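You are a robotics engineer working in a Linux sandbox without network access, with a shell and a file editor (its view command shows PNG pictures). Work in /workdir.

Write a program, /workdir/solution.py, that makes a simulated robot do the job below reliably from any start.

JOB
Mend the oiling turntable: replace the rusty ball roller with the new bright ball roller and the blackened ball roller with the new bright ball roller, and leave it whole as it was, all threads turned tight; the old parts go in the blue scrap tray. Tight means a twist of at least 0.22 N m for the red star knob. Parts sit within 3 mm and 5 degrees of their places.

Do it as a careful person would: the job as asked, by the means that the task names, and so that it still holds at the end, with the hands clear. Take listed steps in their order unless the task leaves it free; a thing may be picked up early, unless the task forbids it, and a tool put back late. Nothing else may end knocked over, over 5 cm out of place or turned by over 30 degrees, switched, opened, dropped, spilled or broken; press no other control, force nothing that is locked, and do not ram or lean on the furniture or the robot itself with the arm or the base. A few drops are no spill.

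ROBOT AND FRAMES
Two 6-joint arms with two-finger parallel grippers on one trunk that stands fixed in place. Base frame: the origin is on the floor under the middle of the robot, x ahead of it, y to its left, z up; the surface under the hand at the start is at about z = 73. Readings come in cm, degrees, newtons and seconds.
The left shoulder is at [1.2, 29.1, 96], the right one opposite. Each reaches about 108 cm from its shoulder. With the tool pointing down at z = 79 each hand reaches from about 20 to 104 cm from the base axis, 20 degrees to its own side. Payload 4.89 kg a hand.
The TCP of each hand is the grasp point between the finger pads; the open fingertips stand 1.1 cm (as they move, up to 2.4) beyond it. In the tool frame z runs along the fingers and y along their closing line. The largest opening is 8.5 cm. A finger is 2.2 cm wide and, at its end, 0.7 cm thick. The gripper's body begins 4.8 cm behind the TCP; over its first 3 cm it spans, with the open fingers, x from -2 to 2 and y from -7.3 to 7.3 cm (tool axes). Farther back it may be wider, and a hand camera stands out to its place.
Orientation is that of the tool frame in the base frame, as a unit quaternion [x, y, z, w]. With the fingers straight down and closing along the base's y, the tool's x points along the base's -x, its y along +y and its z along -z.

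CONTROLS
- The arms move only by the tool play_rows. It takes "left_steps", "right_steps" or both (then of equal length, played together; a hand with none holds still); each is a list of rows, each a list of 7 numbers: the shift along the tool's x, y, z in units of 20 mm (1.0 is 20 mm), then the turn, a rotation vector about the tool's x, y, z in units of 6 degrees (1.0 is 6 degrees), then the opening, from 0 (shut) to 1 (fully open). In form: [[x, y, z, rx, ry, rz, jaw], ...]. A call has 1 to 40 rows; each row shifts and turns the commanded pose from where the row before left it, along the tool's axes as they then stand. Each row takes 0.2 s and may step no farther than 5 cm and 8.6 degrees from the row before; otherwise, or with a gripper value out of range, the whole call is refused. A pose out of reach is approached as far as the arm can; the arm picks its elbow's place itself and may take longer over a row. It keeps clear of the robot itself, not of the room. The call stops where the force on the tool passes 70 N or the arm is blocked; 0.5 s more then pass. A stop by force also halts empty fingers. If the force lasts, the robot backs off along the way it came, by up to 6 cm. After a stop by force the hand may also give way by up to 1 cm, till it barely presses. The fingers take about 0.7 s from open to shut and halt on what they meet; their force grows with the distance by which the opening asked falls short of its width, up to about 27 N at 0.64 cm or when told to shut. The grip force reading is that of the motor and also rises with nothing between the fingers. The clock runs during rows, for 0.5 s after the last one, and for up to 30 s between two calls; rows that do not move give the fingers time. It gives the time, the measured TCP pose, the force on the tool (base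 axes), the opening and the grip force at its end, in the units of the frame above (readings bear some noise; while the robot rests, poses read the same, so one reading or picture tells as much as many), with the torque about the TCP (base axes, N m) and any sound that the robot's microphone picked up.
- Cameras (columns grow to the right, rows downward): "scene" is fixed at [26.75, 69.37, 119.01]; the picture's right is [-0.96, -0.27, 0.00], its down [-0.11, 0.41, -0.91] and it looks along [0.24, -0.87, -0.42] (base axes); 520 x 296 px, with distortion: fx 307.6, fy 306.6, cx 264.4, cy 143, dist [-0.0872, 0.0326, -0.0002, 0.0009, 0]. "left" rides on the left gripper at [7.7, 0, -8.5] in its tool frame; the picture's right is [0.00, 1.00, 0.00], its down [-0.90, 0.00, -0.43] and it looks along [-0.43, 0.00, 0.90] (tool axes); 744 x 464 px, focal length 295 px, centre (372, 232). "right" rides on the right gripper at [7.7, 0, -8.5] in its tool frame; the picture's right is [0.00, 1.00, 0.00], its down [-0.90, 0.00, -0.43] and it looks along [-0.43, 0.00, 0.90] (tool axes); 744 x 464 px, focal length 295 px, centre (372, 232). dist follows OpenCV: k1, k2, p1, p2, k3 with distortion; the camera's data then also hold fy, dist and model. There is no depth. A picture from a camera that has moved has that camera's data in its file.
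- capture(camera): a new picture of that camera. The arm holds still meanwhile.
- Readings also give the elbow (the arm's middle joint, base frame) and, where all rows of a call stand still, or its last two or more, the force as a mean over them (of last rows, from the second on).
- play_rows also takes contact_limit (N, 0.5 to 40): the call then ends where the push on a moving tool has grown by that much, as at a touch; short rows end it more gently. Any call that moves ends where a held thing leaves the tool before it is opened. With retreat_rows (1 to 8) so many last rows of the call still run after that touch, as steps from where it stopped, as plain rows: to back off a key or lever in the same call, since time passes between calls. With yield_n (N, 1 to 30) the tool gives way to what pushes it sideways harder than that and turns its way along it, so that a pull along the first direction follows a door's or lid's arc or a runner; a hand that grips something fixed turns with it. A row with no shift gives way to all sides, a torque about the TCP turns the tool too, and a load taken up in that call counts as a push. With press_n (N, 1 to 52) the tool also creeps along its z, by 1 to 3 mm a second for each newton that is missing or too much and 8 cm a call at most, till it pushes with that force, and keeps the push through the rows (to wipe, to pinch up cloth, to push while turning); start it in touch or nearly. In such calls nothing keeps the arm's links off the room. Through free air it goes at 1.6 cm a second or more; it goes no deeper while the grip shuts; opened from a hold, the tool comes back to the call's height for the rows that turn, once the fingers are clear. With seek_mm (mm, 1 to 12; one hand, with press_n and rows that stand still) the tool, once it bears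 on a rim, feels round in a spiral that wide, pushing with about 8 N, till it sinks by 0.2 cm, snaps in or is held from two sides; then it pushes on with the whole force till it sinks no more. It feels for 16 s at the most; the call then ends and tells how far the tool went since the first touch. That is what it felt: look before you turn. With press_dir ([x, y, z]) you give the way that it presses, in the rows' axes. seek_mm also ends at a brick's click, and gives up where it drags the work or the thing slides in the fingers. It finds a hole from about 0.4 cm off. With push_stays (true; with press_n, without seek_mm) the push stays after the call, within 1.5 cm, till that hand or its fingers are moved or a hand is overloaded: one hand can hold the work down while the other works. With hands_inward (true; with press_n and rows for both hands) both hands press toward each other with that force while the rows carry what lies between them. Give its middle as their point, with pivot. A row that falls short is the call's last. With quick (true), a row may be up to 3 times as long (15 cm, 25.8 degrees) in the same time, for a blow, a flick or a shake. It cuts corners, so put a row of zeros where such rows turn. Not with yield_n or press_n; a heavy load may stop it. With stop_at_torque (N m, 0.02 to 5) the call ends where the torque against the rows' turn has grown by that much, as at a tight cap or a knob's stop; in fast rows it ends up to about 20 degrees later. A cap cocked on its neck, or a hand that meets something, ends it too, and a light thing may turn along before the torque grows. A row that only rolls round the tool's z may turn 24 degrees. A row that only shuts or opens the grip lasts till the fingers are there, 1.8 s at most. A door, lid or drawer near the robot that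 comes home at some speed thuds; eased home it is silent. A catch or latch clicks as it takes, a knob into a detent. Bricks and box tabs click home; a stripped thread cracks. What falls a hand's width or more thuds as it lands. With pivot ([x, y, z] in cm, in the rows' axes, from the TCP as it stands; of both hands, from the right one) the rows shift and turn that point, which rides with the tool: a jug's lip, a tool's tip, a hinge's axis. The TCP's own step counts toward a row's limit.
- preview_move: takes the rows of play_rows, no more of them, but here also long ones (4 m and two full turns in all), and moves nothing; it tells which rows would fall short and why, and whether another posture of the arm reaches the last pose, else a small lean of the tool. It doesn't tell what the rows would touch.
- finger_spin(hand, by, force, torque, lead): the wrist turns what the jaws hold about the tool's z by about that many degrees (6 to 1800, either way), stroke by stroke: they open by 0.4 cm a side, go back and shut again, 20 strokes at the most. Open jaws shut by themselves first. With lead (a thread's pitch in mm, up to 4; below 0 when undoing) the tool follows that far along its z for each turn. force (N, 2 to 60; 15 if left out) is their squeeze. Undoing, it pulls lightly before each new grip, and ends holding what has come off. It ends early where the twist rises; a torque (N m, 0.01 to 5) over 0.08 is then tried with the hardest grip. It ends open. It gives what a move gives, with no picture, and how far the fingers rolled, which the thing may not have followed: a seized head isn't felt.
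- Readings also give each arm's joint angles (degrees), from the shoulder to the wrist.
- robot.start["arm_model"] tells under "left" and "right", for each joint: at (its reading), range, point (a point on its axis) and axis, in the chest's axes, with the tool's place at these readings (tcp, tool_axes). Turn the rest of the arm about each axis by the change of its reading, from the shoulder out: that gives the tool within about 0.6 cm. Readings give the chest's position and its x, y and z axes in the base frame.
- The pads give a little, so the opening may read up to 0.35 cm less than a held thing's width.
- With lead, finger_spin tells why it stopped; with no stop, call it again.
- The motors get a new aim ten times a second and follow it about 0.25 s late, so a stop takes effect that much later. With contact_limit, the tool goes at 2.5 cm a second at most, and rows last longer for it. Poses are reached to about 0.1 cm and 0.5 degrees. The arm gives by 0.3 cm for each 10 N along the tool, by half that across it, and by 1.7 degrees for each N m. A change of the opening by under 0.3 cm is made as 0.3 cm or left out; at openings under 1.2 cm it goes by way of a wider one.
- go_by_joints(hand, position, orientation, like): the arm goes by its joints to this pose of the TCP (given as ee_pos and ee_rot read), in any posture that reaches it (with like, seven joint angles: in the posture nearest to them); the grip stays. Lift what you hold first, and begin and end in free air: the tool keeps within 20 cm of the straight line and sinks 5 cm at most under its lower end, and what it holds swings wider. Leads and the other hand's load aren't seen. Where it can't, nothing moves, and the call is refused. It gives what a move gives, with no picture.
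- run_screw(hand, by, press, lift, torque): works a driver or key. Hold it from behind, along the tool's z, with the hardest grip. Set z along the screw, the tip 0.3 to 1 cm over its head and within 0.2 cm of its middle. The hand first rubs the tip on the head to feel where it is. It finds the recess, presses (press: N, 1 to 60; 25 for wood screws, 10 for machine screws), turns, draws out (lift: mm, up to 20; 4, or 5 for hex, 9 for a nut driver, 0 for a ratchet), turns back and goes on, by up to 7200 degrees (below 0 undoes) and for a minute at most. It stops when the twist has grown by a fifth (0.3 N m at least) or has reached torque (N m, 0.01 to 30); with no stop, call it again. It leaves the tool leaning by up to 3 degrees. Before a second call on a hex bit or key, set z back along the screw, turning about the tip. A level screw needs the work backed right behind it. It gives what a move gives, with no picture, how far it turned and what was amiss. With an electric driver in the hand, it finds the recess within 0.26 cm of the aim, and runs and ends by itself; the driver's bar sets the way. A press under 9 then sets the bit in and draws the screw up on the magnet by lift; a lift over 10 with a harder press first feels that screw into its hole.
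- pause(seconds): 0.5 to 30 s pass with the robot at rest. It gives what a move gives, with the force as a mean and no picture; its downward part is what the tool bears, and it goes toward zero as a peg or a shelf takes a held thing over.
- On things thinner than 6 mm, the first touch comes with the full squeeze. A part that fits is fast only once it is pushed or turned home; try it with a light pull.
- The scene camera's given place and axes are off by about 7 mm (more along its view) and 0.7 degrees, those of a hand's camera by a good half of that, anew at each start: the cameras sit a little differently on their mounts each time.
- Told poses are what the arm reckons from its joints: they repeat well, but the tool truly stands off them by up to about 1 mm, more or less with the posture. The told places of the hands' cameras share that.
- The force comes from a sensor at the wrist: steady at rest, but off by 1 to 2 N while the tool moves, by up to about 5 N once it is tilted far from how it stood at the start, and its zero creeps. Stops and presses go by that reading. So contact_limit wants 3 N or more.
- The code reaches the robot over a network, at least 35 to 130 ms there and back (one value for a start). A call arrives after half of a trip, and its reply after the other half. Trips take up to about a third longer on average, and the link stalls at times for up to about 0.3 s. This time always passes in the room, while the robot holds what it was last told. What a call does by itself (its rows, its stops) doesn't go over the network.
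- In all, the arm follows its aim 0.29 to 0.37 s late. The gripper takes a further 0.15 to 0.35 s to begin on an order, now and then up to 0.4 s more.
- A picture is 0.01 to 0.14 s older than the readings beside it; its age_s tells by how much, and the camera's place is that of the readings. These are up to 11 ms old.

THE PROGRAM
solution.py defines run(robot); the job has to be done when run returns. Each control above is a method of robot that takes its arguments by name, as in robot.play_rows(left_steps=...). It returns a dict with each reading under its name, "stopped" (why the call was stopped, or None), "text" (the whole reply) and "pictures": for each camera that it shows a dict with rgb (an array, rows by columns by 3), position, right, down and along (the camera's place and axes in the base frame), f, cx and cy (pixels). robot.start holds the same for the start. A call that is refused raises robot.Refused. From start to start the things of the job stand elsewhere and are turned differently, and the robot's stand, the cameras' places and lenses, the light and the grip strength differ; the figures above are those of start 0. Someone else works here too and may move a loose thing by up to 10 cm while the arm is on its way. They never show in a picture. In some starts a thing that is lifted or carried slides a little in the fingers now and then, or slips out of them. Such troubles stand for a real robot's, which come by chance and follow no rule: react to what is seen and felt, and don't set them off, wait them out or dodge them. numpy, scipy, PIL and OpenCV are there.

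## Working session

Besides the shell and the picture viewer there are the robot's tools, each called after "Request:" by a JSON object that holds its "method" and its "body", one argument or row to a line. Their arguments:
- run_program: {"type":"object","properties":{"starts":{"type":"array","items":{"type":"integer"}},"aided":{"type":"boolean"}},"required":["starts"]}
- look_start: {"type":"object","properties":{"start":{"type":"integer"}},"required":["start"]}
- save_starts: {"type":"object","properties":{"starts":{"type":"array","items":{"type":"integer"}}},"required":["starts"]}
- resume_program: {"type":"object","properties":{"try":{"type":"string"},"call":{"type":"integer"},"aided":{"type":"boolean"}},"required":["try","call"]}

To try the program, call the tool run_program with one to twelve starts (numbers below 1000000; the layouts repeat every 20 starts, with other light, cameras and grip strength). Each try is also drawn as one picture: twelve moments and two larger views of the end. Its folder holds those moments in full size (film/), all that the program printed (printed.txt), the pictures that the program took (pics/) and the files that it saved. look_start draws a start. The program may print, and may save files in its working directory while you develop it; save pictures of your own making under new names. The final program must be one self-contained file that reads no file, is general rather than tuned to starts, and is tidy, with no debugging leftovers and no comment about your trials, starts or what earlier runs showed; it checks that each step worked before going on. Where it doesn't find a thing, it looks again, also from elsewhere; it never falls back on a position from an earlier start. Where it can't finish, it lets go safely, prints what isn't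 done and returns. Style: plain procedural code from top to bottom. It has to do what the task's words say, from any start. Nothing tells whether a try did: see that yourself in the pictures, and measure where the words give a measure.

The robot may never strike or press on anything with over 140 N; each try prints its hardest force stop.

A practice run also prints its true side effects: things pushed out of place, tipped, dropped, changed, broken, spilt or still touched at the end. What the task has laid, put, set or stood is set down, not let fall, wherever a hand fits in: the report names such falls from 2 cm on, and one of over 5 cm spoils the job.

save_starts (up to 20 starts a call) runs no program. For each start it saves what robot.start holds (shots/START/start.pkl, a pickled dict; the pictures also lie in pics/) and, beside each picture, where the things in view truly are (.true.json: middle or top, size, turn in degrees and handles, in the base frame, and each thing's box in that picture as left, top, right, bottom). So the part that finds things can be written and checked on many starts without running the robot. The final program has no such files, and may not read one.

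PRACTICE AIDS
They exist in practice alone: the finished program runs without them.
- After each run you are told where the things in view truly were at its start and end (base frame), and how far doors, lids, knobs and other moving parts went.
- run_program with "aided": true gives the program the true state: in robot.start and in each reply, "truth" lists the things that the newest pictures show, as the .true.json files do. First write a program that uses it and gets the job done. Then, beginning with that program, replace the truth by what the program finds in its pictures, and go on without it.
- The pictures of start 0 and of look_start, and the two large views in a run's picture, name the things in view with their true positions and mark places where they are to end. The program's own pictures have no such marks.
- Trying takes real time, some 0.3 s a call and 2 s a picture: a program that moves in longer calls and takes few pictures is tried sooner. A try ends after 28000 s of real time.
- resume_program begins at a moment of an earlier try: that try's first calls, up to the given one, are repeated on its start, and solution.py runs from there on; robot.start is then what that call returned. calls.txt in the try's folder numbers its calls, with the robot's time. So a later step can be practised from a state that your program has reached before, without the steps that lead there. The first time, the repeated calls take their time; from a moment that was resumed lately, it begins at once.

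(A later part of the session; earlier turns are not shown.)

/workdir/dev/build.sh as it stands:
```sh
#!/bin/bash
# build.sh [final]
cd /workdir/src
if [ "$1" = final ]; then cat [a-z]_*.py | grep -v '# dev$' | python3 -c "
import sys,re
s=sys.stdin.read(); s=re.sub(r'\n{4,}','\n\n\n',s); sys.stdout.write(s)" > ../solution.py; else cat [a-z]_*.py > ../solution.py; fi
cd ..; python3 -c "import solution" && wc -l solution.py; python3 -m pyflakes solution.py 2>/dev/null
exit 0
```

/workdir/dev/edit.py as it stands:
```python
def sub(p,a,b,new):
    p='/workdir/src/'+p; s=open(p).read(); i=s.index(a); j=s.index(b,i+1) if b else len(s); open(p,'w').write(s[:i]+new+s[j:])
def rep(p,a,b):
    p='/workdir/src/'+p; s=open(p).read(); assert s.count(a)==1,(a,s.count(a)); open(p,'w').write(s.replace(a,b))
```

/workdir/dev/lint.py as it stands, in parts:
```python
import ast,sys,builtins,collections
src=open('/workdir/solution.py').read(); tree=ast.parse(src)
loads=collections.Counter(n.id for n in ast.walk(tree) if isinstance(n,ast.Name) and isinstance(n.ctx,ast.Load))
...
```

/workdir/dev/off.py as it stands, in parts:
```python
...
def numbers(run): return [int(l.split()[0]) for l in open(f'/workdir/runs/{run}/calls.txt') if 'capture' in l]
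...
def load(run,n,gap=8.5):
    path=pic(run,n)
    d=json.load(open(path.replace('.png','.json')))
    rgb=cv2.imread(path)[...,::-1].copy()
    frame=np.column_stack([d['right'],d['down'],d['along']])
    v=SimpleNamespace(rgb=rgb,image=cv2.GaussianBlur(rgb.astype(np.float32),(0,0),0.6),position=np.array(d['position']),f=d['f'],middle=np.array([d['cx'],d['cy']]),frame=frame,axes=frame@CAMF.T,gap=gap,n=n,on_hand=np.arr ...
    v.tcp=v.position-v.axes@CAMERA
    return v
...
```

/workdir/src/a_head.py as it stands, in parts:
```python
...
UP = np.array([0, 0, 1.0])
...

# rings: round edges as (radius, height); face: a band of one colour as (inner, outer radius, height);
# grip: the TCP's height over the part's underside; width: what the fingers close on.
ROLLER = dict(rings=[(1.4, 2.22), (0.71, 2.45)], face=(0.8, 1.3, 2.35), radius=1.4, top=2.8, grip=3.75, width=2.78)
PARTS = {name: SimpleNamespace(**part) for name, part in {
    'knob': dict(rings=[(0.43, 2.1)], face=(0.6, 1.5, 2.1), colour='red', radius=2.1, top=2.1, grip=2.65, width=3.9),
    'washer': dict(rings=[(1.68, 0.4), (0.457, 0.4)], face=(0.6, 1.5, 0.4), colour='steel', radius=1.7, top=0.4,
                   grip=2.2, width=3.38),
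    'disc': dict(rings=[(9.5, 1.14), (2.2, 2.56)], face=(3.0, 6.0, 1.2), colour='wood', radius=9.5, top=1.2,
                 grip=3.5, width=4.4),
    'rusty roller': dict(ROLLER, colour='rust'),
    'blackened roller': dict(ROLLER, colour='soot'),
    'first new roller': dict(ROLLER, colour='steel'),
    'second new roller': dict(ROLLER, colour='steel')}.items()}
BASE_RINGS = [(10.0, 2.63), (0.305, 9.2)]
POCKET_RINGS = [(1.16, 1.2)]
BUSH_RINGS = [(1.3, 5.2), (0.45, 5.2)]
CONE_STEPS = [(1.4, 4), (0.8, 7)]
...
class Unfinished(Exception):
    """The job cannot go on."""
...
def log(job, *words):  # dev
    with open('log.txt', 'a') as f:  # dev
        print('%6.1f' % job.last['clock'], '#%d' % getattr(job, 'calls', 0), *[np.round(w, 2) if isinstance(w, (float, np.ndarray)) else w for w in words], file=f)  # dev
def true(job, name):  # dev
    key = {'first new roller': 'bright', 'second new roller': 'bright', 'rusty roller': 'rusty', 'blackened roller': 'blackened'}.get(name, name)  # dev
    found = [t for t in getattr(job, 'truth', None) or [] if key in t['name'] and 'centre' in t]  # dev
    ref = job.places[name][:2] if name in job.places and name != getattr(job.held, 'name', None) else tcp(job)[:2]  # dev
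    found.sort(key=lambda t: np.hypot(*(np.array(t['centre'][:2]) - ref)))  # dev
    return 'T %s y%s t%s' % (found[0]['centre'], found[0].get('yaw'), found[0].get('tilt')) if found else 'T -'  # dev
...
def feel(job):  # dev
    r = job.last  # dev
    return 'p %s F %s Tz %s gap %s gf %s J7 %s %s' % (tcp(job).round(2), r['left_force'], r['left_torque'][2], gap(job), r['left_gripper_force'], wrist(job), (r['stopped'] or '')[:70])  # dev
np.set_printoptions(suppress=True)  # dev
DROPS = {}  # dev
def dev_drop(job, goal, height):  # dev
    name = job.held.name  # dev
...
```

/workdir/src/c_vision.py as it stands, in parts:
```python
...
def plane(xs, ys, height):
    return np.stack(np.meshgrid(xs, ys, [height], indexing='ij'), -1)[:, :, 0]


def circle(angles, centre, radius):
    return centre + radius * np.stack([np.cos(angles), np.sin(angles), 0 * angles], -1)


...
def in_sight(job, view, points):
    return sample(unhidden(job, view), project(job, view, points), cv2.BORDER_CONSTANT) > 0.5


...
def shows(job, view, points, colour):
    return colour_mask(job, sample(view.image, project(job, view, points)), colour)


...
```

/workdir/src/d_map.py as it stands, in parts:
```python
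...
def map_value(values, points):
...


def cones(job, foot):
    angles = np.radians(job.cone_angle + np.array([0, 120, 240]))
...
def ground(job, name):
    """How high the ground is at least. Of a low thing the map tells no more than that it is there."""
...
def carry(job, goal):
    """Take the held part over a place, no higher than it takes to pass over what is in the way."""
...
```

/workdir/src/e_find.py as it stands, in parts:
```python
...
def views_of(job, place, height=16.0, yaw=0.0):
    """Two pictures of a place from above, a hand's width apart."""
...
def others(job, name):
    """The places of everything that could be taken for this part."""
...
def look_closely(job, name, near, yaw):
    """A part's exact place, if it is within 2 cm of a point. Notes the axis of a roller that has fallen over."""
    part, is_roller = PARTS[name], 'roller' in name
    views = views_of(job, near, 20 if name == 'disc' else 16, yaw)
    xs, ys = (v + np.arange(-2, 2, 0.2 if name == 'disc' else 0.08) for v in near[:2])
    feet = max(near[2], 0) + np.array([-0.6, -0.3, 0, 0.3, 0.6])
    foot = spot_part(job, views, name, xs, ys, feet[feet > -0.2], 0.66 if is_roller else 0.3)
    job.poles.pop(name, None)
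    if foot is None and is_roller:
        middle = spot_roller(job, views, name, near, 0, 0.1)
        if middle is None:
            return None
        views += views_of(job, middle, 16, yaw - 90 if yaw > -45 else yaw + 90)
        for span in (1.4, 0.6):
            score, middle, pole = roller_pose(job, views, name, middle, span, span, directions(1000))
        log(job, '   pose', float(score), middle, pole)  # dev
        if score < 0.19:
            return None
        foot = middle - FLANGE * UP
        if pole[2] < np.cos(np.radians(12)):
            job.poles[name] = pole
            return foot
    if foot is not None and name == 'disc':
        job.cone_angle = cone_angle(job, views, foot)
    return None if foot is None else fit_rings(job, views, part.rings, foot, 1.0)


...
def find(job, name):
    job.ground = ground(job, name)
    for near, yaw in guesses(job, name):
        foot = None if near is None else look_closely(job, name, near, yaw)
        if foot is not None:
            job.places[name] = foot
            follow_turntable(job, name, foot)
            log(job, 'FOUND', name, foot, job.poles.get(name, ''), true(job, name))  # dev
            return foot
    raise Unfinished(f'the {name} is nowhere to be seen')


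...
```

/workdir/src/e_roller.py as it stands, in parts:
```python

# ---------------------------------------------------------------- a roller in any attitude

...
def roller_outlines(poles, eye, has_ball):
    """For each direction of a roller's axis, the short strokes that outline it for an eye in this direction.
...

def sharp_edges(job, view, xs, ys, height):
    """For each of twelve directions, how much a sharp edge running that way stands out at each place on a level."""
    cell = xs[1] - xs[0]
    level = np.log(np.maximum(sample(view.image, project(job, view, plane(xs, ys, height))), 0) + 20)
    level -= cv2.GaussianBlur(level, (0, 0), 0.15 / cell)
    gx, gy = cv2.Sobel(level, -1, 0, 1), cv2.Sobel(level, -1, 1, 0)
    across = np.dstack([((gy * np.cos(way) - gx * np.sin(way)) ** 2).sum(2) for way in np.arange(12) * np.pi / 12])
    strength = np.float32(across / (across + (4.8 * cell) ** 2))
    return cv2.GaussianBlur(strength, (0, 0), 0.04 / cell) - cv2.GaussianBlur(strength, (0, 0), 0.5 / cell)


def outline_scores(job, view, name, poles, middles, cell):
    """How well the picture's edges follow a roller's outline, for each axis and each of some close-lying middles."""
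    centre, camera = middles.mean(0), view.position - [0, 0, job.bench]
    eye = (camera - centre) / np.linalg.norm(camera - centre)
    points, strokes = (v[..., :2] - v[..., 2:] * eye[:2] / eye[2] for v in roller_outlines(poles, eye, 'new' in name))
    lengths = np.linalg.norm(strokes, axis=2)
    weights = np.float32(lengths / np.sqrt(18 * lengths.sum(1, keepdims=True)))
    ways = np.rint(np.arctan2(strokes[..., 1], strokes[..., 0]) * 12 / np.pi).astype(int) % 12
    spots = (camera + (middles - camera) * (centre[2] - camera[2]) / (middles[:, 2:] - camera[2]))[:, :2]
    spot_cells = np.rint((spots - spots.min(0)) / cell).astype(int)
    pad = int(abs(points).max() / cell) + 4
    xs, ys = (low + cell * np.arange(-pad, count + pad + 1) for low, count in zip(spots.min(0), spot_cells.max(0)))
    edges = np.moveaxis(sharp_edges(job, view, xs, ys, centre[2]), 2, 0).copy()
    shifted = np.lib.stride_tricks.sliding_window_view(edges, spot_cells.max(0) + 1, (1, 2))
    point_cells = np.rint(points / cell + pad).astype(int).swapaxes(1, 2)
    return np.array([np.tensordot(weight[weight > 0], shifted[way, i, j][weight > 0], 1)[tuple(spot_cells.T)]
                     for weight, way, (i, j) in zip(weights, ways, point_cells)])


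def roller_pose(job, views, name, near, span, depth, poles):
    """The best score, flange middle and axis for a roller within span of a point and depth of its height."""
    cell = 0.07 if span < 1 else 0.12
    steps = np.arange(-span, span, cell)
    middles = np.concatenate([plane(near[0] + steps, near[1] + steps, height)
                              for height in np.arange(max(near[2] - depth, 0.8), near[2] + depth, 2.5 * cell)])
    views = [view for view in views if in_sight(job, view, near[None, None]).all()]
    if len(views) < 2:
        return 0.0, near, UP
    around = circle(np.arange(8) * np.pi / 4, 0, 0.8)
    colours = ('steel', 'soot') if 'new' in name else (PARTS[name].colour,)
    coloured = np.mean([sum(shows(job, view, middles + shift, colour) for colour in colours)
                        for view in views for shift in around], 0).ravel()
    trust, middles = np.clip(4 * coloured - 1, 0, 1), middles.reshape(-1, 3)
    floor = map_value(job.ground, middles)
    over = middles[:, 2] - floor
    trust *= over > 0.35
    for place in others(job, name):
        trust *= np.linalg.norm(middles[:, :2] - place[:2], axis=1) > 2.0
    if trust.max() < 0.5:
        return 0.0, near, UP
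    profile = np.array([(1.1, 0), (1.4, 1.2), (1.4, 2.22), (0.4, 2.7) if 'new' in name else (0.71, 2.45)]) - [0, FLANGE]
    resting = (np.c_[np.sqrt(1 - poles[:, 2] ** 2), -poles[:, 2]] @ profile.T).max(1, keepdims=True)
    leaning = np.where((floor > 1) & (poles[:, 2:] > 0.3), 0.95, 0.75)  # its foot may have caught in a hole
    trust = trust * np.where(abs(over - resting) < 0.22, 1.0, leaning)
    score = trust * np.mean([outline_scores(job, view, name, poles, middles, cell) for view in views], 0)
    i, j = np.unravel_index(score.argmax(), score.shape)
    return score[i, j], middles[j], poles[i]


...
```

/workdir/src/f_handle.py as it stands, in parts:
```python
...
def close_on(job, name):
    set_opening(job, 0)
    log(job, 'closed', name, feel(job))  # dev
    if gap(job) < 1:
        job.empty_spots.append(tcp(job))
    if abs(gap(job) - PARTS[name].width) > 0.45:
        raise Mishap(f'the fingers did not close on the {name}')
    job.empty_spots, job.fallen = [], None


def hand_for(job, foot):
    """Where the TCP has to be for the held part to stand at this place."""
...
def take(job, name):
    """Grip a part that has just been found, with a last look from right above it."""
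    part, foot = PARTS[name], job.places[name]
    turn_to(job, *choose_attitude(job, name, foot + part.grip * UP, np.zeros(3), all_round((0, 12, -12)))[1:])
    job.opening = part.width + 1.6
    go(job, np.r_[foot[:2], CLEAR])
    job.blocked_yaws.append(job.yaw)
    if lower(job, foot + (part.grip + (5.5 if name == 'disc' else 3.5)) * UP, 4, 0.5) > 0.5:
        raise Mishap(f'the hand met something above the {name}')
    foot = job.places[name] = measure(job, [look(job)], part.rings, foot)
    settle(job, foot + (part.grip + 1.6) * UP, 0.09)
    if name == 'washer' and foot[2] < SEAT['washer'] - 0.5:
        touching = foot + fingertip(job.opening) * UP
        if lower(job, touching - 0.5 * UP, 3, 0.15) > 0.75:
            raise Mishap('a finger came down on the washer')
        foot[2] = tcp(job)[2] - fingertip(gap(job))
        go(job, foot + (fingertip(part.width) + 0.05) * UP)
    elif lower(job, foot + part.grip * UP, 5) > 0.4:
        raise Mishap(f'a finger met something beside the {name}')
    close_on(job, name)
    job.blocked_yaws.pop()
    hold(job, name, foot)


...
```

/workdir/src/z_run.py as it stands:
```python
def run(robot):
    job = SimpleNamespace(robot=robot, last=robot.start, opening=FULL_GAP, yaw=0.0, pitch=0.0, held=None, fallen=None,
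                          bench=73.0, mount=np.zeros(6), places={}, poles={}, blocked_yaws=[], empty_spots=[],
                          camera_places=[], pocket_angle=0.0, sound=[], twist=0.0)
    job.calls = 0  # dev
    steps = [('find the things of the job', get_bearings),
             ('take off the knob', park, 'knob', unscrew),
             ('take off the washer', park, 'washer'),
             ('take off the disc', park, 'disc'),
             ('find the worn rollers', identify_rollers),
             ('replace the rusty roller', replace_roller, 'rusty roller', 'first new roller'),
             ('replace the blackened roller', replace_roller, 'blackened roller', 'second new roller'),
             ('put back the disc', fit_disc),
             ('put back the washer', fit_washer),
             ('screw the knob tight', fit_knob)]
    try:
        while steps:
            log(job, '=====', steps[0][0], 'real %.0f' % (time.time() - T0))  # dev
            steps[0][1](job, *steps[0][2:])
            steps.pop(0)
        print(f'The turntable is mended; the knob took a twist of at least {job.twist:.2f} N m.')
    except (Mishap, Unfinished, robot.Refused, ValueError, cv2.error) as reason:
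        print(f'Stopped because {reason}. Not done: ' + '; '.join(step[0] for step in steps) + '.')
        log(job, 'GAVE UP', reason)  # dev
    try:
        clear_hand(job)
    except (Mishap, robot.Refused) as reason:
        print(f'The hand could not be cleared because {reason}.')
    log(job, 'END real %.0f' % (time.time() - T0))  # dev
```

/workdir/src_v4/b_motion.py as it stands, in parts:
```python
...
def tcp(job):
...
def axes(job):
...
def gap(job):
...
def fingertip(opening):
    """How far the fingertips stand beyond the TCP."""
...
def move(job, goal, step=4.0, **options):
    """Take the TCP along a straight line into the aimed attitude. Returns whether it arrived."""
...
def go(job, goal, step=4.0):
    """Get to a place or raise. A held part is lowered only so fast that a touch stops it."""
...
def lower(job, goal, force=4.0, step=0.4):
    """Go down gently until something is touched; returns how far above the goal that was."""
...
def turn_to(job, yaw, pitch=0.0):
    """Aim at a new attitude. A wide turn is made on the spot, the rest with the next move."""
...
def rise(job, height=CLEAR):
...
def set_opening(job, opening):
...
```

```bash
cd /workdir && python3 - <<'EOF'
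exec(open('/workdir/dev/edit.py').read())
rep('a_head.py', "DROPS = {}  # dev\n", '''import pickle  # dev
RESUME = None  # dev
SCENE = None  # dev
def dev_lean(job, kind, yaw, tilt=60):  # dev
    u = np.array([np.cos(np.radians(yaw)), np.sin(np.radians(yaw)), 0])  # dev
    find(job, 'washer'); take(job, 'washer')  # dev
    c, s = np.cos(np.radians(tilt)), np.sin(np.radians(tilt))  # dev
    if kind == 'cone': support, floor = max(cones(job, job.stud), key=lambda p: p @ u) + 0.55 * u, 5.5  # dev
    if kind == 'conein': support, floor = min(cones(job, job.stud), key=lambda p: p @ u) + 0.55 * u, 5.5  # dev
    if kind == 'base': support, floor = job.stud + 9.8 * u, 0.0  # dev
    if kind == 'hub': support, floor = job.stud + 1.3 * u, 5.5  # dev
    if kind == 'knob': support, floor = job.places['knob'] + 1.2 * u, 0.0  # dev
    if kind == 'tray':  # dev
        ax = max([s_ * job.tray.axes[:, k] * 1.0 for k in (0, 1) for s_ in (1, -1)], key=lambda a: a @ u[:2]); u = np.r_[ax, 0]; yaw = np.degrees(np.arctan2(u[1], u[0]))  # dev
        support, floor = np.r_[job.tray.middle, 0] + u * (6.5 if abs(ax @ job.tray.axes[:, 0]) > 0.5 else 5.0), 0.0  # dev
    spot = support + u * (1.68 * c + 0.15) + (floor + 1.68 * s + 0.1) * UP  # dev
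    carry(job, spot); rise(job, 17); turn_to(job, yaw, -tilt); go(job, np.r_[hand_for(job, spot)[:2], tcp(job)[2]], 2.0)  # dev
    log(job, 'LEAN', kind, spot, lower(job, hand_for(job, spot) - 0.2 * UP, 3, 0.3), feel(job))  # dev
    set_opening(job, 4.3); move(job, tcp(job) - 3 * axes(job)[:, 2], 1.0); rise(job, 20); turn_to(job, job.yaw, 0.0); move(job, tcp(job))  # dev
    job.places['washer'] = np.r_[spot[:2] + [3, -2], 0]; job.fallen = 'washer'  # dev
DROPS = {}  # dev
''')
rep('z_run.py', "    try:\n        while steps:\n", """    if RESUME: job.__dict__.update(pickle.load(open(RESUME, 'rb'))); steps = steps[-job.left:]  # dev
    if SCENE: dev_lean(job, *SCENE)  # dev
    try:
        while steps:
            job.left = len(steps); pickle.dump({k: v for k, v in vars(job).items() if k not in ('robot', 'last', 'truth')}, open('job%d.pkl' % len(steps), 'wb'))  # dev
""")
EOF
bash dev/build.sh
```

```text
1550 solution.py
```

Request:
{"method": "run_program", "body": {
  "starts": [231,236,234]
}}

```text
start 231: the program ran to its end; ended at 686 s after 462 calls; force stops 0; side effects: none; picture: runs/036_start231/film.png
truly, at the start (base frame, cm): turntable base middle [53.7, -7.4, 77.6], turned -86.0 degrees; bright ball roller middle [43.7, -25.9, 75.0], turned -92.0 degrees; bright ball roller middle [36.7, -31.5, 74.4], turned -116.0 degrees; turntable disc middle [53.7, -7.4, 80.8], turned -86.0 degrees; brass bush middle [53.7, -7.4, 78.3], turned -86.0 degrees; wide washer middle [53.7, -7.4, 81.1], turned -86.0 degrees; red star knob middle [53.7, -7.4, 82.4], turned -86.0 degrees; turn scrap top [40.9, 16.6, 73.4], turned -92.0 degrees; wax brush middle [43.5, -39.5, 78.3], turned -90.0 degrees; yellow duster middle [62.0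, -46.3, 75.8], its own corners [[59.4, -43.5, 73.9], [62.6, -54.3, 73.7], [61.2, -43.4, 78.1], [63.3, -37.4, 76.5]], 18% lying open; spare roller holder middle [43.5, -28.7, 73.9], turned -92.0 degrees; red stain bottle middle [43.5, -46.7, 77.0], turned -90.0 degrees; blue scrap tray middle [40.9, 16.6, 74.5], turned -92.0 degrees; black stain bottle middle [36.0, -43.1, 77.0], turned -90.0 degrees; cork block middle [43.5, -53.9, 76.5], turned -90.0 degrees; pale drawer middle [38.5, -5.0, 77.4], turned -83.0 degrees
truly, at the end (base frame, cm): turntable base middle [53.7, -7.4, 77.6], turned -86.0 degrees; turntable disc middle [53.6, -7.4, 80.8], turned -85.0 degrees; wide washer middle [53.7, -7.4, 81.1], turned -95.0 degrees; red star knob middle [53.7, -7.4, 82.4], turned 34.0 degrees; rusty ball roller middle [40.9, 18.8, 74.8], turned -6.0 degrees; blackened ball roller middle [40.9, 14.3, 74.8], turned -176.0 degrees; turn scrap top [41.0, 16.6, 73.4], turned -92.0 degrees; pale drawer middle [38.5, -5.0, 77.4], turned -83.0 degrees; blue scrap tray middle [41.0, 16.6, 74.5], turned -92.0 degrees; turntable leaflet middle [85.2, -9.5, 86.3], turned -97.0 degrees; spare roller holder middle [43.5, -28.7, 73.9], turned -92.0 degrees; wax brush middle [43.5, -39.5, 78.3], turned -90.0 degrees
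The turntable is mended; the knob took a twist of at least 0.30 N m.

start 236: the program ran to its end; ended at 729 s after 452 calls; force stops 0; side effects: none; picture: runs/036_start236/film.png
truly, at the start (base frame, cm): turntable base middle [50.1, -17.2, 77.6], turned -91.0 degrees; bright ball roller middle [27.2, -20.1, 74.4], turned 32.0 degrees; bright ball roller middle [47.9, -23.6, 75.9], turned -91.0 degrees; bright ball roller middle [26.6, -28.2, 74.4], turned 116.0 degrees; turntable disc middle [50.1, -17.2, 80.8], turned -91.0 degrees; brass bush middle [50.1, -17.2, 78.3], turned -91.0 degrees; wide washer middle [50.1, -17.2, 81.1], turned -91.0 degrees; red star knob middle [50.1, -17.2, 82.4], turned -91.0 degrees; turn scrap top [39.7, 7.4, 73.4], turned 1.0 degrees; wax brush middle [33.5, -39.5, 78.3], turned -90.0 degrees; yellow duster middle [52.0, -46.4, 75.8], its own corners [[49.4, -43.5, 73.9], [52.6, -54.3, 73.7], [51.2, -43.4, 78.1], [53.3, -37.4, 76.5]], 18% lying open; red stain bottle middle [33.5, -46.7, 77.0], turned -90.0 degrees; cork block middle [33.5, -53.9, 76.5], turned -90.0 degrees; black stain bottle middle [26.0, -43.1, 77.0], turned -90.0 degrees; spare roller holder middle [34.1, -28.9, 73.9], turned -95.0 degrees; finishing box middle [51.0, -55.5, 75.0], turned -90.0 degrees
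truly, at the end (base frame, cm): turntable base middle [50.1, -17.2, 77.6], turned -91.0 degrees; bright ball roller middle [47.8, -23.6, 75.9], turned -91.0 degrees; turntable disc middle [50.0, -17.2, 80.8], turned -92.0 degrees; brass bush middle [50.0, -17.1, 78.3], turned -92.0 degrees; wide washer middle [50.0, -17.1, 81.1], turned -35.0 degrees; red star knob middle [50.1, -17.2, 82.4], turned 33.0 degrees; rusty ball roller middle [41.9, 7.5, 74.8], turned -91.0 degrees; blackened ball roller middle [37.5, 7.5, 74.8], turned -101.0 degrees; turn scrap top [39.7, 7.4, 73.4], turned 1.0 degrees; turntable leaflet middle [75.7, -4.5, 86.3], turned -94.0 degrees; pale drawer middle [28.5, -5.0, 77.4], turned -83.0 degrees; blue scrap tray middle [39.7, 7.4, 74.5], turned 1.0 degrees; spare roller holder middle [34.1, -28.9, 73.9], turned -95.0 degrees; wax brush middle [33.5, -39.5, 78.3], turned -90.0 degrees; yellow duster middle [52.0, -46.4, 75.8], its own corners [[49.4, -43.5, 73.9], [52.6, -54.3, 73.7], [51.2, -43.4, 78.1], [53.3, -37.4, 76.5]], 18% lying open
The turntable is mended; the knob took a twist of at least 0.30 N m.

start 234: the program ran to its end; ended at 775 s after 543 calls; force stops 0; side effects: none; picture: runs/036_start234/film.png
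truly, at the start (base frame, cm): turntable base middle [43.3, -5.2, 77.6], turned -88.0 degrees; bright ball roller middle [26.7, -27.8, 75.0], turned -78.0 degrees; bright ball roller middle [36.2, -24.6, 74.4], turned -70.0 degrees; turntable disc middle [43.3, -5.2, 80.8], turned -88.0 degrees; brass bush middle [43.3, -5.2, 78.3], turned -88.0 degrees; wide washer middle [43.3, -5.2, 81.1], turned -88.0 degrees; red star knob middle [43.3, -5.2, 82.4], turned -88.0 degrees; yellow duster middle [52.0, -46.4, 75.8], its own corners [[49.4, -43.5, 73.9], [52.6, -54.3, 73.7], [51.2, -43.4, 78.1], [53.3, -37.4, 76.5]], 18% lying open; wax brush middle [33.5, -39.5, 78.3], turned -90.0 degrees; red stain bottle middle [33.5, -46.7, 77.0], turned -90.0 degrees; spare roller holder middle [27.3, -30.6, 73.9], turned -78.0 degrees; turntable leaflet middle [66.0, -4.0, 86.3], turned -89.0 degrees; folded green t-shirt middle [66.8, 48.6, 75.9], turned -89.0 degrees; black stain bottle middle [26.0, -43.1, 77.0], turned -90.0 degrees; finishing box leaflet middle [74.4, -54.5, 86.3], turned -90.0 degrees; cork block middle [33.5, -53.9, 76.5], turned -90.0 degrees
truly, at the end (base frame, cm): turntable base middle [43.4, -5.2, 77.6], turned -88.0 degrees; turntable disc middle [43.4, -5.2, 80.8], turned -88.0 degrees; wide washer middle [43.4, -5.2, 81.1], turned -108.0 degrees; red star knob middle [43.4, -5.2, 82.4], turned 30.0 degrees; rusty ball roller middle [35.4, 21.1, 74.8], turned -18.0 degrees; blackened ball roller middle [36.6, 16.9, 74.8], turned -168.0 degrees; turn scrap top [36.1, 18.9, 73.4], turned -73.0 degrees; turntable leaflet middle [66.0, -4.0, 86.3], turned -89.0 degrees; pale drawer middle [28.5, -5.0, 77.4], turned -83.0 degrees; blue scrap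 tray middle [36.1, 18.9, 74.5], turned -73.0 degrees; spare roller holder middle [27.3, -30.6, 73.9], turned -78.0 degrees
Trying again: the disc left the fingers.
The turntable is mended; the knob took a twist of at least 0.30 N m.
```

```bash
cd /workdir && grep -h "=====\|MISHAP" runs/036_start23[146]/log.txt | grep "washer\|MISHAP" | cut -c1-150; python3 - <<'EOF'
exec(open('/workdir/dev/edit.py').read())
sub('e_roller.py', '# ------', 'def sharp_edges', '''# ---------------------------------------------------------------- a roller or the washer in any attitude

def directions(count):
    """Unit vectors spread evenly over the sphere."""
    up, around = np.linspace(-1, 1, count), 2.39996 * np.arange(count)
    return np.c_[np.sqrt(1 - up ** 2) * np.cos(around), np.sqrt(1 - up ** 2) * np.sin(around), up]


def outlines(name, poles, eye):
    """For each direction of a part's axis, the short strokes that outline it for an eye in this direction.

    Returns their middles, counted from the middle of its flange or rim, and their extents (zero where hidden).
    """
    pole = poles[:, None]
    side = np.cross(pole, eye) + 1e-9
    lean, facing = np.linalg.norm(side, axis=2, keepdims=True), pole @ eye[:, None]
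    side, front = side / lean, np.cross(side / lean, pole)
    angles = np.linspace(0, 2 * np.pi, 40, endpoint=False)[:, None]
    cos, sin = np.cos(angles), np.sin(angles)
    points, strokes = [], []
    if name == 'washer':
        rings = [(1.68, 0.4, (sin > 0) | (facing > 0)), (1.68, 0.0, (sin > 0) | (facing < 0)),
                 (0.457, 0.4, facing > 0.15), (0.457, 0.0, facing < -0.15)]
    else:
        cap = facing + 0.33 * lean * sin
        rings = [(0.71, 2.45, cap > 0.15), (1.4, 2.22, (sin > 0) | (cap > 0)),
                 (1.4, 1.2, (sin > 0) | (facing < 0) & ((abs(cos) > 0.79) | (lean < 0.25))),
                 (1.1, 0.0, (facing < 0) | (lean * sin > 0.25 * facing))]
        heights = np.arange(0.1, 2.2, 0.2)[:, None]
        for sign in (-1, 1):
            points.append(heights * pole + sign * np.where(heights > 1.2, 1.4, 1.1) * side)
            strokes.append(((heights > 1.2) | ((1.2 - heights) * lean > 0.87 * facing)) * 0.3 * pole)
    if 'new' in name:
        arc, crown = np.linspace(-0.9, 0.9, 9)[:, None], np.cross(eye, side)
        points.append(1.95 * pole + 0.85 * (np.cos(arc) * crown + np.sin(arc) * side))
        seen = (lean * np.cos(arc) > 0.59) & (facing > -0.3)
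        strokes.append(seen * 0.38 * (np.cos(arc) * side - np.sin(arc) * crown))
    for radius, height, seen in rings:
        points.append(height * pole + radius * (cos * side + sin * front))
        strokes.append(seen * radius * angles[1] * (cos * front - sin * side))
    return np.concatenate(points, 1) - PARTS[name].middle * pole, np.concatenate(strokes, 1)


''')
rep('e_roller.py', "roller_outlines(poles, eye, 'new' in name))", "outlines(name, poles, eye))")
rep('e_roller.py', "follow a roller's outline", "follow a part's outline")
sub('e_roller.py', 'def roller_pose(', None, '''def best_pose(job, views, name, near, span, depth, poles):
    """The best score, middle and axis for a part within span of a point and depth of its height."""
    part, cell = PARTS[name], 0.07 if span < 1 else 0.12
    steps = np.arange(-span, span, cell)
    heights = np.arange(max(near[2] - depth, part.middle / 2), near[2] + depth, 2.5 * cell)
    middles = np.concatenate([plane(near[0] + steps, near[1] + steps, height) for height in heights])
    views = [view for view in views if in_sight(job, view, near[None, None]).all()]
    if len(views) < 2:
        return 0.0, near, UP
    around = circle(np.arange(8) * np.pi / 4, 0, 0.6 if name == 'washer' else 0.8)
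    colours = ('steel', 'soot') if part.colour == 'steel' else (part.colour,)
    coloured = np.mean([sum(shows(job, view, middles + shift, colour) for colour in colours)
                        for view in views for shift in around], 0).ravel()
    trust, middles = np.clip(4 * coloured - (name != 'washer'), 0, 1), middles.reshape(-1, 3)
    floor = map_value(job.ground, middles)
    over = middles[:, 2] - floor
    trust *= over > 0.2 * part.middle
    for place in others(job, name):
        trust *= np.linalg.norm(middles[:, :2] - place[:2], axis=1) > 2.0
    if trust.max() < 0.5:
        return 0.0, near, UP
    if name == 'washer':
        poles, profile = poles[poles[:, 2] > 0], [(1.68, 0)]
    else:
        profile = [(1.1, 0), (1.4, 1.2), (1.4, 2.22), (0.4, 2.7) if 'new' in name else (0.71, 2.45)]
    profile = np.array(profile) - [0, part.middle]
    resting = (np.c_[np.sqrt(1 - poles[:, 2] ** 2), -poles[:, 2]] @ profile.T).max(1, keepdims=True)
    leaning = np.where((floor > 1) & (poles[:, 2:] > 0.3), 0.95, 0.75)  # its foot may have caught in a hole
    trust = trust * np.where(abs(over - resting) < 0.22, 1.0, leaning)
    score = trust * np.mean([outline_scores(job, view, name, poles, middles, cell) for view in views], 0)
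    i, j = np.unravel_index(score.argmax(), score.shape)
    return score[i, j], middles[j], poles[i]


def spot_tumbled(job, views, name, near, span, enough):
    """Search an area for a roller or washer that may lie any way. Returns its middle, or None."""
    shifts = 5.0 * np.arange(-(span // 5), span // 5 + 1)
    tiles = plane(near[0] + shifts, near[1] + shifts, 2.9).reshape(-1, 3)
    if job.places['disc'][2] > 3:
        tiles = np.vstack([tiles, tiles[np.linalg.norm((tiles - job.stud)[:, :2], axis=1) < 13] + 4.8 * UP])
    rough = [best_pose(job, views, name, tile, 2.6, 2.1, directions(250)) for tile in tiles]
    fine = [best_pose(job, views, name, middle, 0.7, 0.7, directions(1000))
            for _, middle, _ in sorted(rough, key=lambda found: -found[0])[:4]]
    log(job, '   rough', [(round(float(a), 2), b.round(1).tolist()) for a, b, c in fine])  # dev
    score, middle, _ = max(fine, key=lambda found: found[0])
    return middle if score > enough else None
''')
sub('a_head.py', '# rings: round edges', 'BASE_RINGS', '''# rings: round edges as (radius, height); face: a band of one colour as (inner, outer radius, height);
# grip: the TCP's height over the part's underside; width: what the fingers close on;
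# middle: the height of the middle of a roller's flange or the washer's rim.
ROLLER = dict(rings=[(1.4, 2.22), (0.71, 2.45)], face=(0.8, 1.3, 2.35), radius=1.4, top=2.8, grip=3.75, width=2.78,
              middle=1.71)
PARTS = {name: SimpleNamespace(**part) for name, part in {
    'knob': dict(rings=[(0.43, 2.1)], face=(0.6, 1.5, 2.1), colour='red', radius=2.1, top=2.1, grip=2.65, width=3.9),
    'washer': dict(rings=[(1.68, 0.4), (0.457, 0.4)], face=(0.6, 1.5, 0.4), colour='steel', radius=1.7, top=0.4,
                   grip=2.2, width=3.38, middle=0.2),
    'disc': dict(rings=[(9.5, 1.14), (2.2, 2.56)], face=(3.0, 6.0, 1.2), colour='wood', radius=9.5, top=1.2,
                 grip=3.5, width=4.4),
    'rusty roller': dict(ROLLER, colour='rust'),
    'blackened roller': dict(ROLLER, colour='soot'),
    'first new roller': dict(ROLLER, colour='steel'),
    'second new roller': dict(ROLLER, colour='steel')}.items()}
''')
EOF
cat > dev/t8.py <<'EOF'
exec(open('/workdir/dev/off.py').read())
import pickle
def getjob(run,k):
    j=SimpleNamespace(**pickle.load(open(f'/workdir/runs/{run}/job{k}.pkl','rb'))); j.verbose=True; return j
if __name__=='__main__':
    job=getjob('036_start231',2); run='035_start231'
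    job.places['washer']=np.array([45,-11,0.]); job.ground=ground(job,'washer')
    for ns in ((372,374),(377,379),(382,384),(368,370)):
        vs=[load(run,n) for n in ns]; t=time.time()
        print(ns,spot_tumbled(job,vs,'washer',job.places['washer'],14,0.13),time.time()-t)
    vs=[load(run,n) for n in (368,370,377,379)]
    m=np.array([45.6,-9.2,7.4])
    for span in (1.4,0.6):
        s,m,p=best_pose(job,vs,'washer',m,span,span,directions(1000)); print(s,m,p)
    vs=[load(run,n) for n in numbers(run) if 386<n<406]; t=time.time()
    print(spot_tumbled(job,vs,'washer',np.array([45,-5]),40,0.08),time.time()-t)
EOF
python3 dev/t8.py
```

```text
 185.5 #122 ===== take off the washer real 386
 476.9 #349 ===== put back the washer real 898
 184.4 #121 ===== take off the washer real 383
 491.2 #372 MISHAP the disc left the fingers p [50.13 24.38 11.69] F [-0.7, -0.3, -0.1] Tz -0.01 gap 1.16 gf 1.8 J7 45.3 stopped in row 6 (left hand):
 542.7 #410 ===== put back the washer real 1081
 199.9 #123 ===== take off the washer real 403
 504.3 #340 ===== put back the washer real 927
   rough [(0.21, [44.2, -6.5, 1.7]), (0.17, [53.8, -7.6, 7.7]), (0.2, [46.5, -23.9, 1.9]), (0.17, [45.2, -9.5, 7.3])]
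(372, 374) [44.18 -6.51  1.7 ] 7.437809705734253
   rough [(0.23, [52.0, -16.9, 1.9]), (0.24, [52.6, -17.2, 1.9]), (0.2, [50.9, -16.5, 4.9]), (0.16, [53.5, -8.0, 7.5])]
(377, 379) [ 52.65  -17.21    1.875] 7.544598340988159
   rough [(0.18, [43.5, -23.5, 1.4]), (0.19, [54.1, -7.7, 7.1]), (0.0, [42.0, -23.2, 1.7]), (0.22, [45.4, -9.3, 7.2])]
(382, 384) [45.43 -9.31  7.2 ] 7.88154935836792
   rough [(0.21, [41.2, -24.1, 3.9]), (0.2, [46.7, -24.3, 1.9]), (0.21, [44.2, -5.2, 1.5]), (0.17, [44.5, -4.1, 1.9])]
(368, 370) [ 41.19 -24.09   3.9 ] 6.730958938598633
0.14260226935148237 [45.28 -9.4   6.9 ] [ 0.12386828 -0.93392016  0.33533534]
0.16737719103693963 [45.24 -9.37  7.  ] [ 0.12386828 -0.93392016  0.33533534]
   rough [(0.26, [16.9, -15.6, 2.1]), (0.23, [16.9, 2.6, 2.2]), (0.17, [17.3, -14.7, 3.0]), (0.19, [17.5, -2.3, 3.6])]
[ 16.89  -15.63    2.125] 116.30579805374146
```

```bash
cd /workdir && sed -i 's/spot_roller(/spot_tumbled(/; s/roller_pose(/best_pose(/' src/e_find.py && cat > dev/scene.sh <<'EOF'
#!/bin/bash
# scene.sh run kind yaw tilt [shots]
cd /workdir; bash dev/build.sh >/dev/null
python3 - "$@" <<'PY'
import sys
run,kind,yaw,tilt=sys.argv[1:5]
s=open('/workdir/solution.py').read()
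import pickle,base64
blob=base64.b64encode(open(f'/workdir/runs/{run}/job2.pkl','rb').read()).decode()
s=s.replace("RESUME = None","import base64,zlib\nRESUME = '%s'"%base64.b64encode(__import__('zlib').compress(open(f'/workdir/runs/{run}/job2.pkl','rb').read())).decode())
s=s.replace("pickle.load(open(RESUME, 'rb'))","pickle.loads(zlib.decompress(base64.b64decode(RESUME)))")
s=s.replace("SCENE = None",f"SCENE = ('{kind}', {yaw}, {tilt})")
if len(sys.argv)>5 and sys.argv[5]=='shots':
    s=s.replace("    if SCENE: dev_lean(job, *SCENE)  # dev\n","""    dev_lean(job, *SCENE)
    last = job.places['washer']; sets = []
    for yaw in (0, 80, -90): sets.append(views_of(job, last, 22, yaw))
    for yaw in (-90, 0): sets.append(views_of(job, last - [3, -2, 0], 16, yaw)); log(job, 'TRUE', true(job, 'washer'))
    for vs in sets:
        for v in vs: v.image = v.image.astype(np.float16)
    pickle.dump(({k: v for k, v in vars(job).items() if k not in ('robot', 'last')}, sets), open('scene.pkl', 'wb'))
    return
""")
elif len(sys.argv)>5 and sys.argv[5]=='washer':
    s=s.replace("steps = steps[-job.left:]","steps = steps[-2:-1]")
open('/workdir/solution.py','w').write(s)
PY
python3 -c "import solution" && echo ok
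EOF
bash dev/scene.sh 036_start231 base -70 60 shots
```

```text
ok
```

Request:
{"method": "resume_program", "body": {
  "try": "036_start231",
  "call": 349,
  "aided": true
}}

```text
start 231: the program crashed; ended at 495 s after 13 calls; force stops 0; side effects: turn washer is still touched; picture: runs/037_start231/film.png
truly, at the start (base frame, cm): turntable base middle [53.7, -7.4, 77.6], turned -86.0 degrees; bright ball roller middle [43.7, -25.9, 75.0], turned -92.0 degrees; bright ball roller middle [36.7, -31.5, 74.4], turned -116.0 degrees; turntable disc middle [53.7, -7.4, 80.8], turned -86.0 degrees; brass bush middle [53.7, -7.4, 78.3], turned -86.0 degrees; wide washer middle [53.7, -7.4, 81.1], turned -86.0 degrees; red star knob middle [53.7, -7.4, 82.4], turned -86.0 degrees; turn scrap top [40.9, 16.6, 73.4], turned -92.0 degrees; wax brush middle [43.5, -39.5, 78.3], turned -90.0 degrees; yellow duster middle [62.0, -46.3, 75.8], its own corners [[59.4, -43.5, 73.9], [62.6, -54.3, 73.7], [61.2, -43.4, 78.1], [63.3, -37.4, 76.5]], 18% lying open; spare roller holder middle [43.5, -28.7, 73.9], turned -92.0 degrees; red stain bottle middle [43.5, -46.7, 77.0], turned -90.0 degrees; blue scrap tray middle [40.9, 16.6, 74.5], turned -92.0 degrees; black stain bottle middle [36.0, -43.1, 77.0], turned -90.0 degrees; cork block middle [43.5, -53.9, 76.5], turned -90.0 degrees; pale drawer middle [38.5, -5.0, 77.4], turned -83.0 degrees
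truly, at the end (base frame, cm): turntable base middle [53.7, -7.4, 77.6], turned -86.0 degrees; bright ball roller middle [46.9, -7.9, 75.9], turned 75.0 degrees; turntable disc middle [53.6, -7.4, 80.8], turned -85.0 degrees; brass bush middle [53.6, -7.4, 78.3], turned -86.0 degrees; wide washer middle [38.8, -16.6, 73.2], turned -38.0 degrees; red star knob middle [56.0, -24.8, 74.0], turned -71.0 degrees; rusty ball roller middle [40.9, 18.8, 74.8], turned -6.0 degrees; blackened ball roller middle [40.9, 14.3, 74.8], turned -176.0 degrees; turn scrap top [41.0, 16.6, 73.4], turned -92.0 degrees; pale drawer middle [38.5, -5.0, 77.4], turned -83.0 degrees; spare roller holder middle [43.5, -28.7, 73.9], turned -92.0 degrees; wax brush middle [43.5, -39.5, 78.3], turned -90.0 degrees; black stain bottle middle [36.0, -43.1, 77.0], turned -90.0 degrees; red stain bottle middle [43.5, -46.7, 77.0], turned -90.0 degrees; blue scrap tray middle [41.0, 16.6, 74.5], turned -92.0 degrees; brown wax stick middle [36.0, -50.3, 76.8], turned -90.0 degrees
Traceback (most recent call last):
  File "solution.py", line 1550, in run
    dev_lean(job, *SCENE)
    ~~~~~~~~^^^^^^^^^^^^^
  File "solution.py", line 101, in dev_lean
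    find(job, 'washer'); take(job, 'washer')  # dev
                         ~~~~^^^^^^^^^^^^^^^
  File "solution.py", line 1086, in take
    close_on(job, name)
    ~~~~~~~~^^^^^^^^^^^
  File "solution.py", line 1058, in close_on
    raise Mishap(f'the fingers did not close on the {name}')
<run_path>.Mishap: the fingers did not close on the washer
```

```bash
cd /workdir && cat runs/037_start231/log.txt | cut -c1-220; grep -A8 "===== put back the washer" runs/036_start231/log.txt | cut -c1-220; tail -16 runs/037_start231/calls.txt | tr '\n' ';'
```

```text
 480.4 #353    spot washer [ 37.89 -15.59   0.  ] score 0.93
 480.4 #353 FOUND washer [ 37.9  -15.61  -0.1 ]  T [37.9, -15.6, 73.2] y-45.0 t0
 480.4 #354 attitude washer [ 37.9  -15.61   2.1 ] 40.0 0.0 room 2.0
 487.6 #358    measure (1.68, 0.4) [ 37.92 -15.59  -0.1 ] moved [0.01 0.02 0.  ] score 0.83
 495.1 #362 STOP stopped in row 1 (left hand): the held thing left the tool; the commanded pose is now the measured one p [ 37.89 -15.59   2.76] F [-0.2, 1.1, 0.3] Tz 0.01 gap 0.0 gf 31.7 J7 89.2 stopped in row 1 (left h
 495.1 #362 closed washer p [ 37.89 -15.59   2.76] F [-0.2, 1.1, 0.3] Tz 0.01 gap 0.0 gf 31.7 J7 89.2 stopped in row 1 (left hand): the held thing left the tool; the comman
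 476.9 #349 ===== put back the washer real 898
 480.6 #353    spot washer [ 37.89 -15.59   0.  ] score 0.92
 480.6 #353 FOUND washer [ 37.89 -15.62  -0.07]  T -
 480.6 #354 attitude washer [ 37.89 -15.62   2.13] 40.0 0.0 room 2.0
 487.8 #358    measure (1.68, 0.4) [ 37.92 -15.6   -0.07] moved [0.03 0.02 0.  ] score 0.88
 494.9 #362 closed washer p [ 37.9  -15.54   2.4 ] F [-0.3, 0.5, -0.2] Tz 0.01 gap 3.35 gf 40.8 J7 89.2 
 494.9 #363 HOLD washer fixed [ 0.04  0.08 -0.  ] offset [0.06 0.03 2.42] T - 
 500.4 #365 carried washer p [53.66 -7.32 14.64] F [-0.8, 0.2, -0.5] Tz 0.01 gap 3.35 gf 40.5 J7 74.7 
 500.4 #366 attitude washer [53.66 -7.41  7.9 ] -10.0 0.0 room 1.99
347 475.4 s capture;348 476.9 s play_rows;349 477.0 s capture;350 478.9 s play_rows;351 478.9 s capture;352 480.4 s play_rows;353 480.5 s capture;354 480.8 s preview_move;355 481.8 s play_rows;356 482.9 s play_rows;357 487.6 s play_rows;358 487.7 s capture;359 488.8 s play_rows;360 492.1 s play_rows;361 493.0 s play_rows;362 495.1 s play_rows;
```

```bash
cd /workdir && sed -n 356,363p runs/036_start231/calls.txt | tr '\n' ';'; echo; grep -h "closed washer" runs/02[2-9]_*/log.txt runs/03[3-6]_*/log.txt | sed 's/.*p \[//' | tr -d ']' | awk '$3<5 {print $3}' | sort -n | uniq -c | awk '{printf "%s x%s; ", $2, $1}'; echo; grep -h "closed washer" runs/0[23]*/log.txt | grep "gap 0\.\|gap 1\." | cut -c1-200
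```

```text
356 483.1 s play_rows;357 487.8 s play_rows;358 487.9 s capture;359 489.0 s play_rows;360 492.5 s play_rows;361 493.4 s play_rows;362 494.9 s play_rows;363 495.0 s capture;
2.36 x1; 2.37 x1; 2.38 x5; 2.39 x2; 2.4 x12; 2.41 x9; 2.42 x11; 2.43 x7; 2.44 x3; 2.45 x3; 2.46 x1; 
 495.1 #362 closed washer p [ 37.89 -15.59   2.76] F [-0.2, 1.1, 0.3] Tz 0.01 gap 0.0 gf 31.7 J7 89.2 stopped in row 1 (left hand): the held thing left the tool; the comman
```

```bash
cd /workdir && python3 - <<'EOF'
exec(open('/workdir/dev/edit.py').read())
rep('f_handle.py', """        foot[2] = tcp(job)[2] - fingertip(gap(job))
        go(job, foot + (fingertip(part.width) + 0.05) * UP)
""", """        foot[2] = tcp(job)[2] - fingertip(gap(job))
        log(job, 'touched', float(foot[2]), feel(job))  # dev
        go(job, foot + (fingertip(part.width) + 0.05) * UP)
        log(job, 'ready', feel(job))  # dev
""")
rep('f_handle.py', """    if gap(job) < 1:
        job.empty_spots.append(tcp(job))
""", """    if gap(job) < 1 and name in job.poles:
        job.empty_spots.append(tcp(job))
""")
rep('e_find.py', """    raise Unfinished(f'the {name} is nowhere to be seen')
""", """    if not job.empty_spots:
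        raise Unfinished(f'the {name} is nowhere to be seen')
    job.empty_spots = []
    return find(job, name)
""")
EOF
bash dev/scene.sh 036_start231 base -70 60 shots
```

```text
ok
```

Request:
{"method": "resume_program", "body": {
  "try": "036_start231",
  "call": 349,
  "aided": true
}}

```text
start 231: the program crashed; ended at 506 s after 20 calls; force stops 0; side effects: turn washer is still touched; picture: runs/038_start231/film.png
truly, at the start (base frame, cm): turntable base middle [53.7, -7.4, 77.6], turned -86.0 degrees; bright ball roller middle [43.7, -25.9, 75.0], turned -92.0 degrees; bright ball roller middle [36.7, -31.5, 74.4], turned -116.0 degrees; turntable disc middle [53.7, -7.4, 80.8], turned -86.0 degrees; brass bush middle [53.7, -7.4, 78.3], turned -86.0 degrees; wide washer middle [53.7, -7.4, 81.1], turned -86.0 degrees; red star knob middle [53.7, -7.4, 82.4], turned -86.0 degrees; turn scrap top [40.9, 16.6, 73.4], turned -92.0 degrees; wax brush middle [43.5, -39.5, 78.3], turned -90.0 degrees; yellow duster middle [62.0, -46.3, 75.8], its own corners [[59.4, -43.5, 73.9], [62.6, -54.3, 73.7], [61.2, -43.4, 78.1], [63.3, -37.4, 76.5]], 18% lying open; spare roller holder middle [43.5, -28.7, 73.9], turned -92.0 degrees; red stain bottle middle [43.5, -46.7, 77.0], turned -90.0 degrees; blue scrap tray middle [40.9, 16.6, 74.5], turned -92.0 degrees; black stain bottle middle [36.0, -43.1, 77.0], turned -90.0 degrees; cork block middle [43.5, -53.9, 76.5], turned -90.0 degrees; pale drawer middle [38.5, -5.0, 77.4], turned -83.0 degrees
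truly, at the end (base frame, cm): turntable base middle [53.7, -7.4, 77.6], turned -86.0 degrees; turntable disc middle [53.6, -7.4, 80.8], turned -85.0 degrees; brass bush middle [53.6, -7.4, 78.3], turned -86.0 degrees; wide washer middle [57.2, -17.4, 88.0], turned -155.0 degrees; red star knob middle [56.0, -24.8, 74.0], turned -71.0 degrees; rusty ball roller middle [40.9, 18.8, 74.8], turned -6.0 degrees; blackened ball roller middle [40.9, 14.3, 74.8], turned -176.0 degrees; turn scrap top [41.0, 16.6, 73.4], turned -92.0 degrees; spare roller holder middle [43.5, -28.7, 73.9], turned -92.0 degrees; pale drawer middle [38.5, -5.0, 77.4], turned -83.0 degrees; wax brush middle [43.5, -39.5, 78.3], turned -90.0 degrees; turntable leaflet middle [85.2, -9.5, 86.3], turned -97.0 degrees; yellow duster middle [62.0, -46.3, 75.8], its own corners [[59.4, -43.5, 73.9], [62.6, -54.3, 73.7], [61.2, -43.4, 78.1], [63.3, -37.4, 76.5]], 18% lying open; red stain bottle middle [43.5, -46.7, 77.0], turned -90.0 degrees; black stain bottle middle [36.0, -43.1, 77.0], turned -90.0 degrees; cork block middle [43.5, -53.9, 76.5], turned -90.0 degrees
Traceback (most recent call last):
  File "solution.py", line 1555, in run
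    dev_lean(job, *SCENE)
    ~~~~~~~~^^^^^^^^^^^^^
  File "solution.py", line 112, in dev_lean
    carry(job, spot); rise(job, 17); turn_to(job, yaw, -tilt); go(job, np.r_[hand_for(job, spot)[:2], tcp(job)[2]], 2.0)  # dev
                                                               ~~^^^^^^^^^^^^^^^^^^^^^^^^^^^^^^^^^^^^^^^^^^^^^^^^^^^^^^^
  File "solution.py", line 208, in go
    raise Mishap('the hand did not get where it was sent')
<run_path>.Mishap: the hand did not get where it was sent
```

```bash
cd /workdir && cat runs/038_start231/log.txt | cut -c1-220
```

```text
 480.4 #353    spot washer [ 37.89 -15.59   0.  ] score 0.92
 480.4 #353 FOUND washer [ 37.9  -15.62  -0.13]  T [37.9, -15.6, 73.2] y-45.0 t0
 480.4 #354 attitude washer [ 37.9  -15.62   2.07] 40.0 0.0 room 2.0
 487.6 #358    measure (1.68, 0.4) [ 37.91 -15.59  -0.13] moved [0.01 0.04 0.  ] score 0.85
 492.0 #360 touched -0.02 p [ 37.9  -15.55   2.1 ] F [-0.9, 0.9, 1.3] Tz 0.02 gap 5.04 gf 0.0 J7 89.5 stopped in row 13 (left hand): the force on the tool changed by as muc
 492.9 #361 ready p [ 37.87 -15.55   2.42] F [-0.7, 0.7, -0.6] Tz 0.01 gap 5.04 gf 0.2 J7 89.0 
 495.0 #362 closed washer p [ 37.86 -15.55   2.44] F [-0.9, 0.7, 0.0] Tz 0.01 gap 3.35 gf 40.8 J7 89.0 
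 495.0 #363 HOLD washer fixed [ 0.03  0.06 -0.  ] offset [0.02 0.02 2.46] T [ 0.02 -0.03  2.38] t0 
 500.7 #365 carried washer p [ 57.37 -17.55  14.78] F [-0.7, 0.4, -0.4] Tz 0.01 gap 3.35 gf 40.6 J7 79.6 
 506.4 #369 SHORT [ 58.07 -19.56  16.98] clock: 506.4 | left_ee_pos: [57.52, -18.3, 89.96] | left_ee_rot: [0.559, 0.798, 0.128, -0.185] | left_force: [-0.1, 1.3, -0.7] | left_torque: [-0.18, 0.05, 0.01] | left_finger_gap
```

```bash
cd /workdir && bash dev/scene.sh 036_start231 base 95 60 shots
```

```text
ok
```

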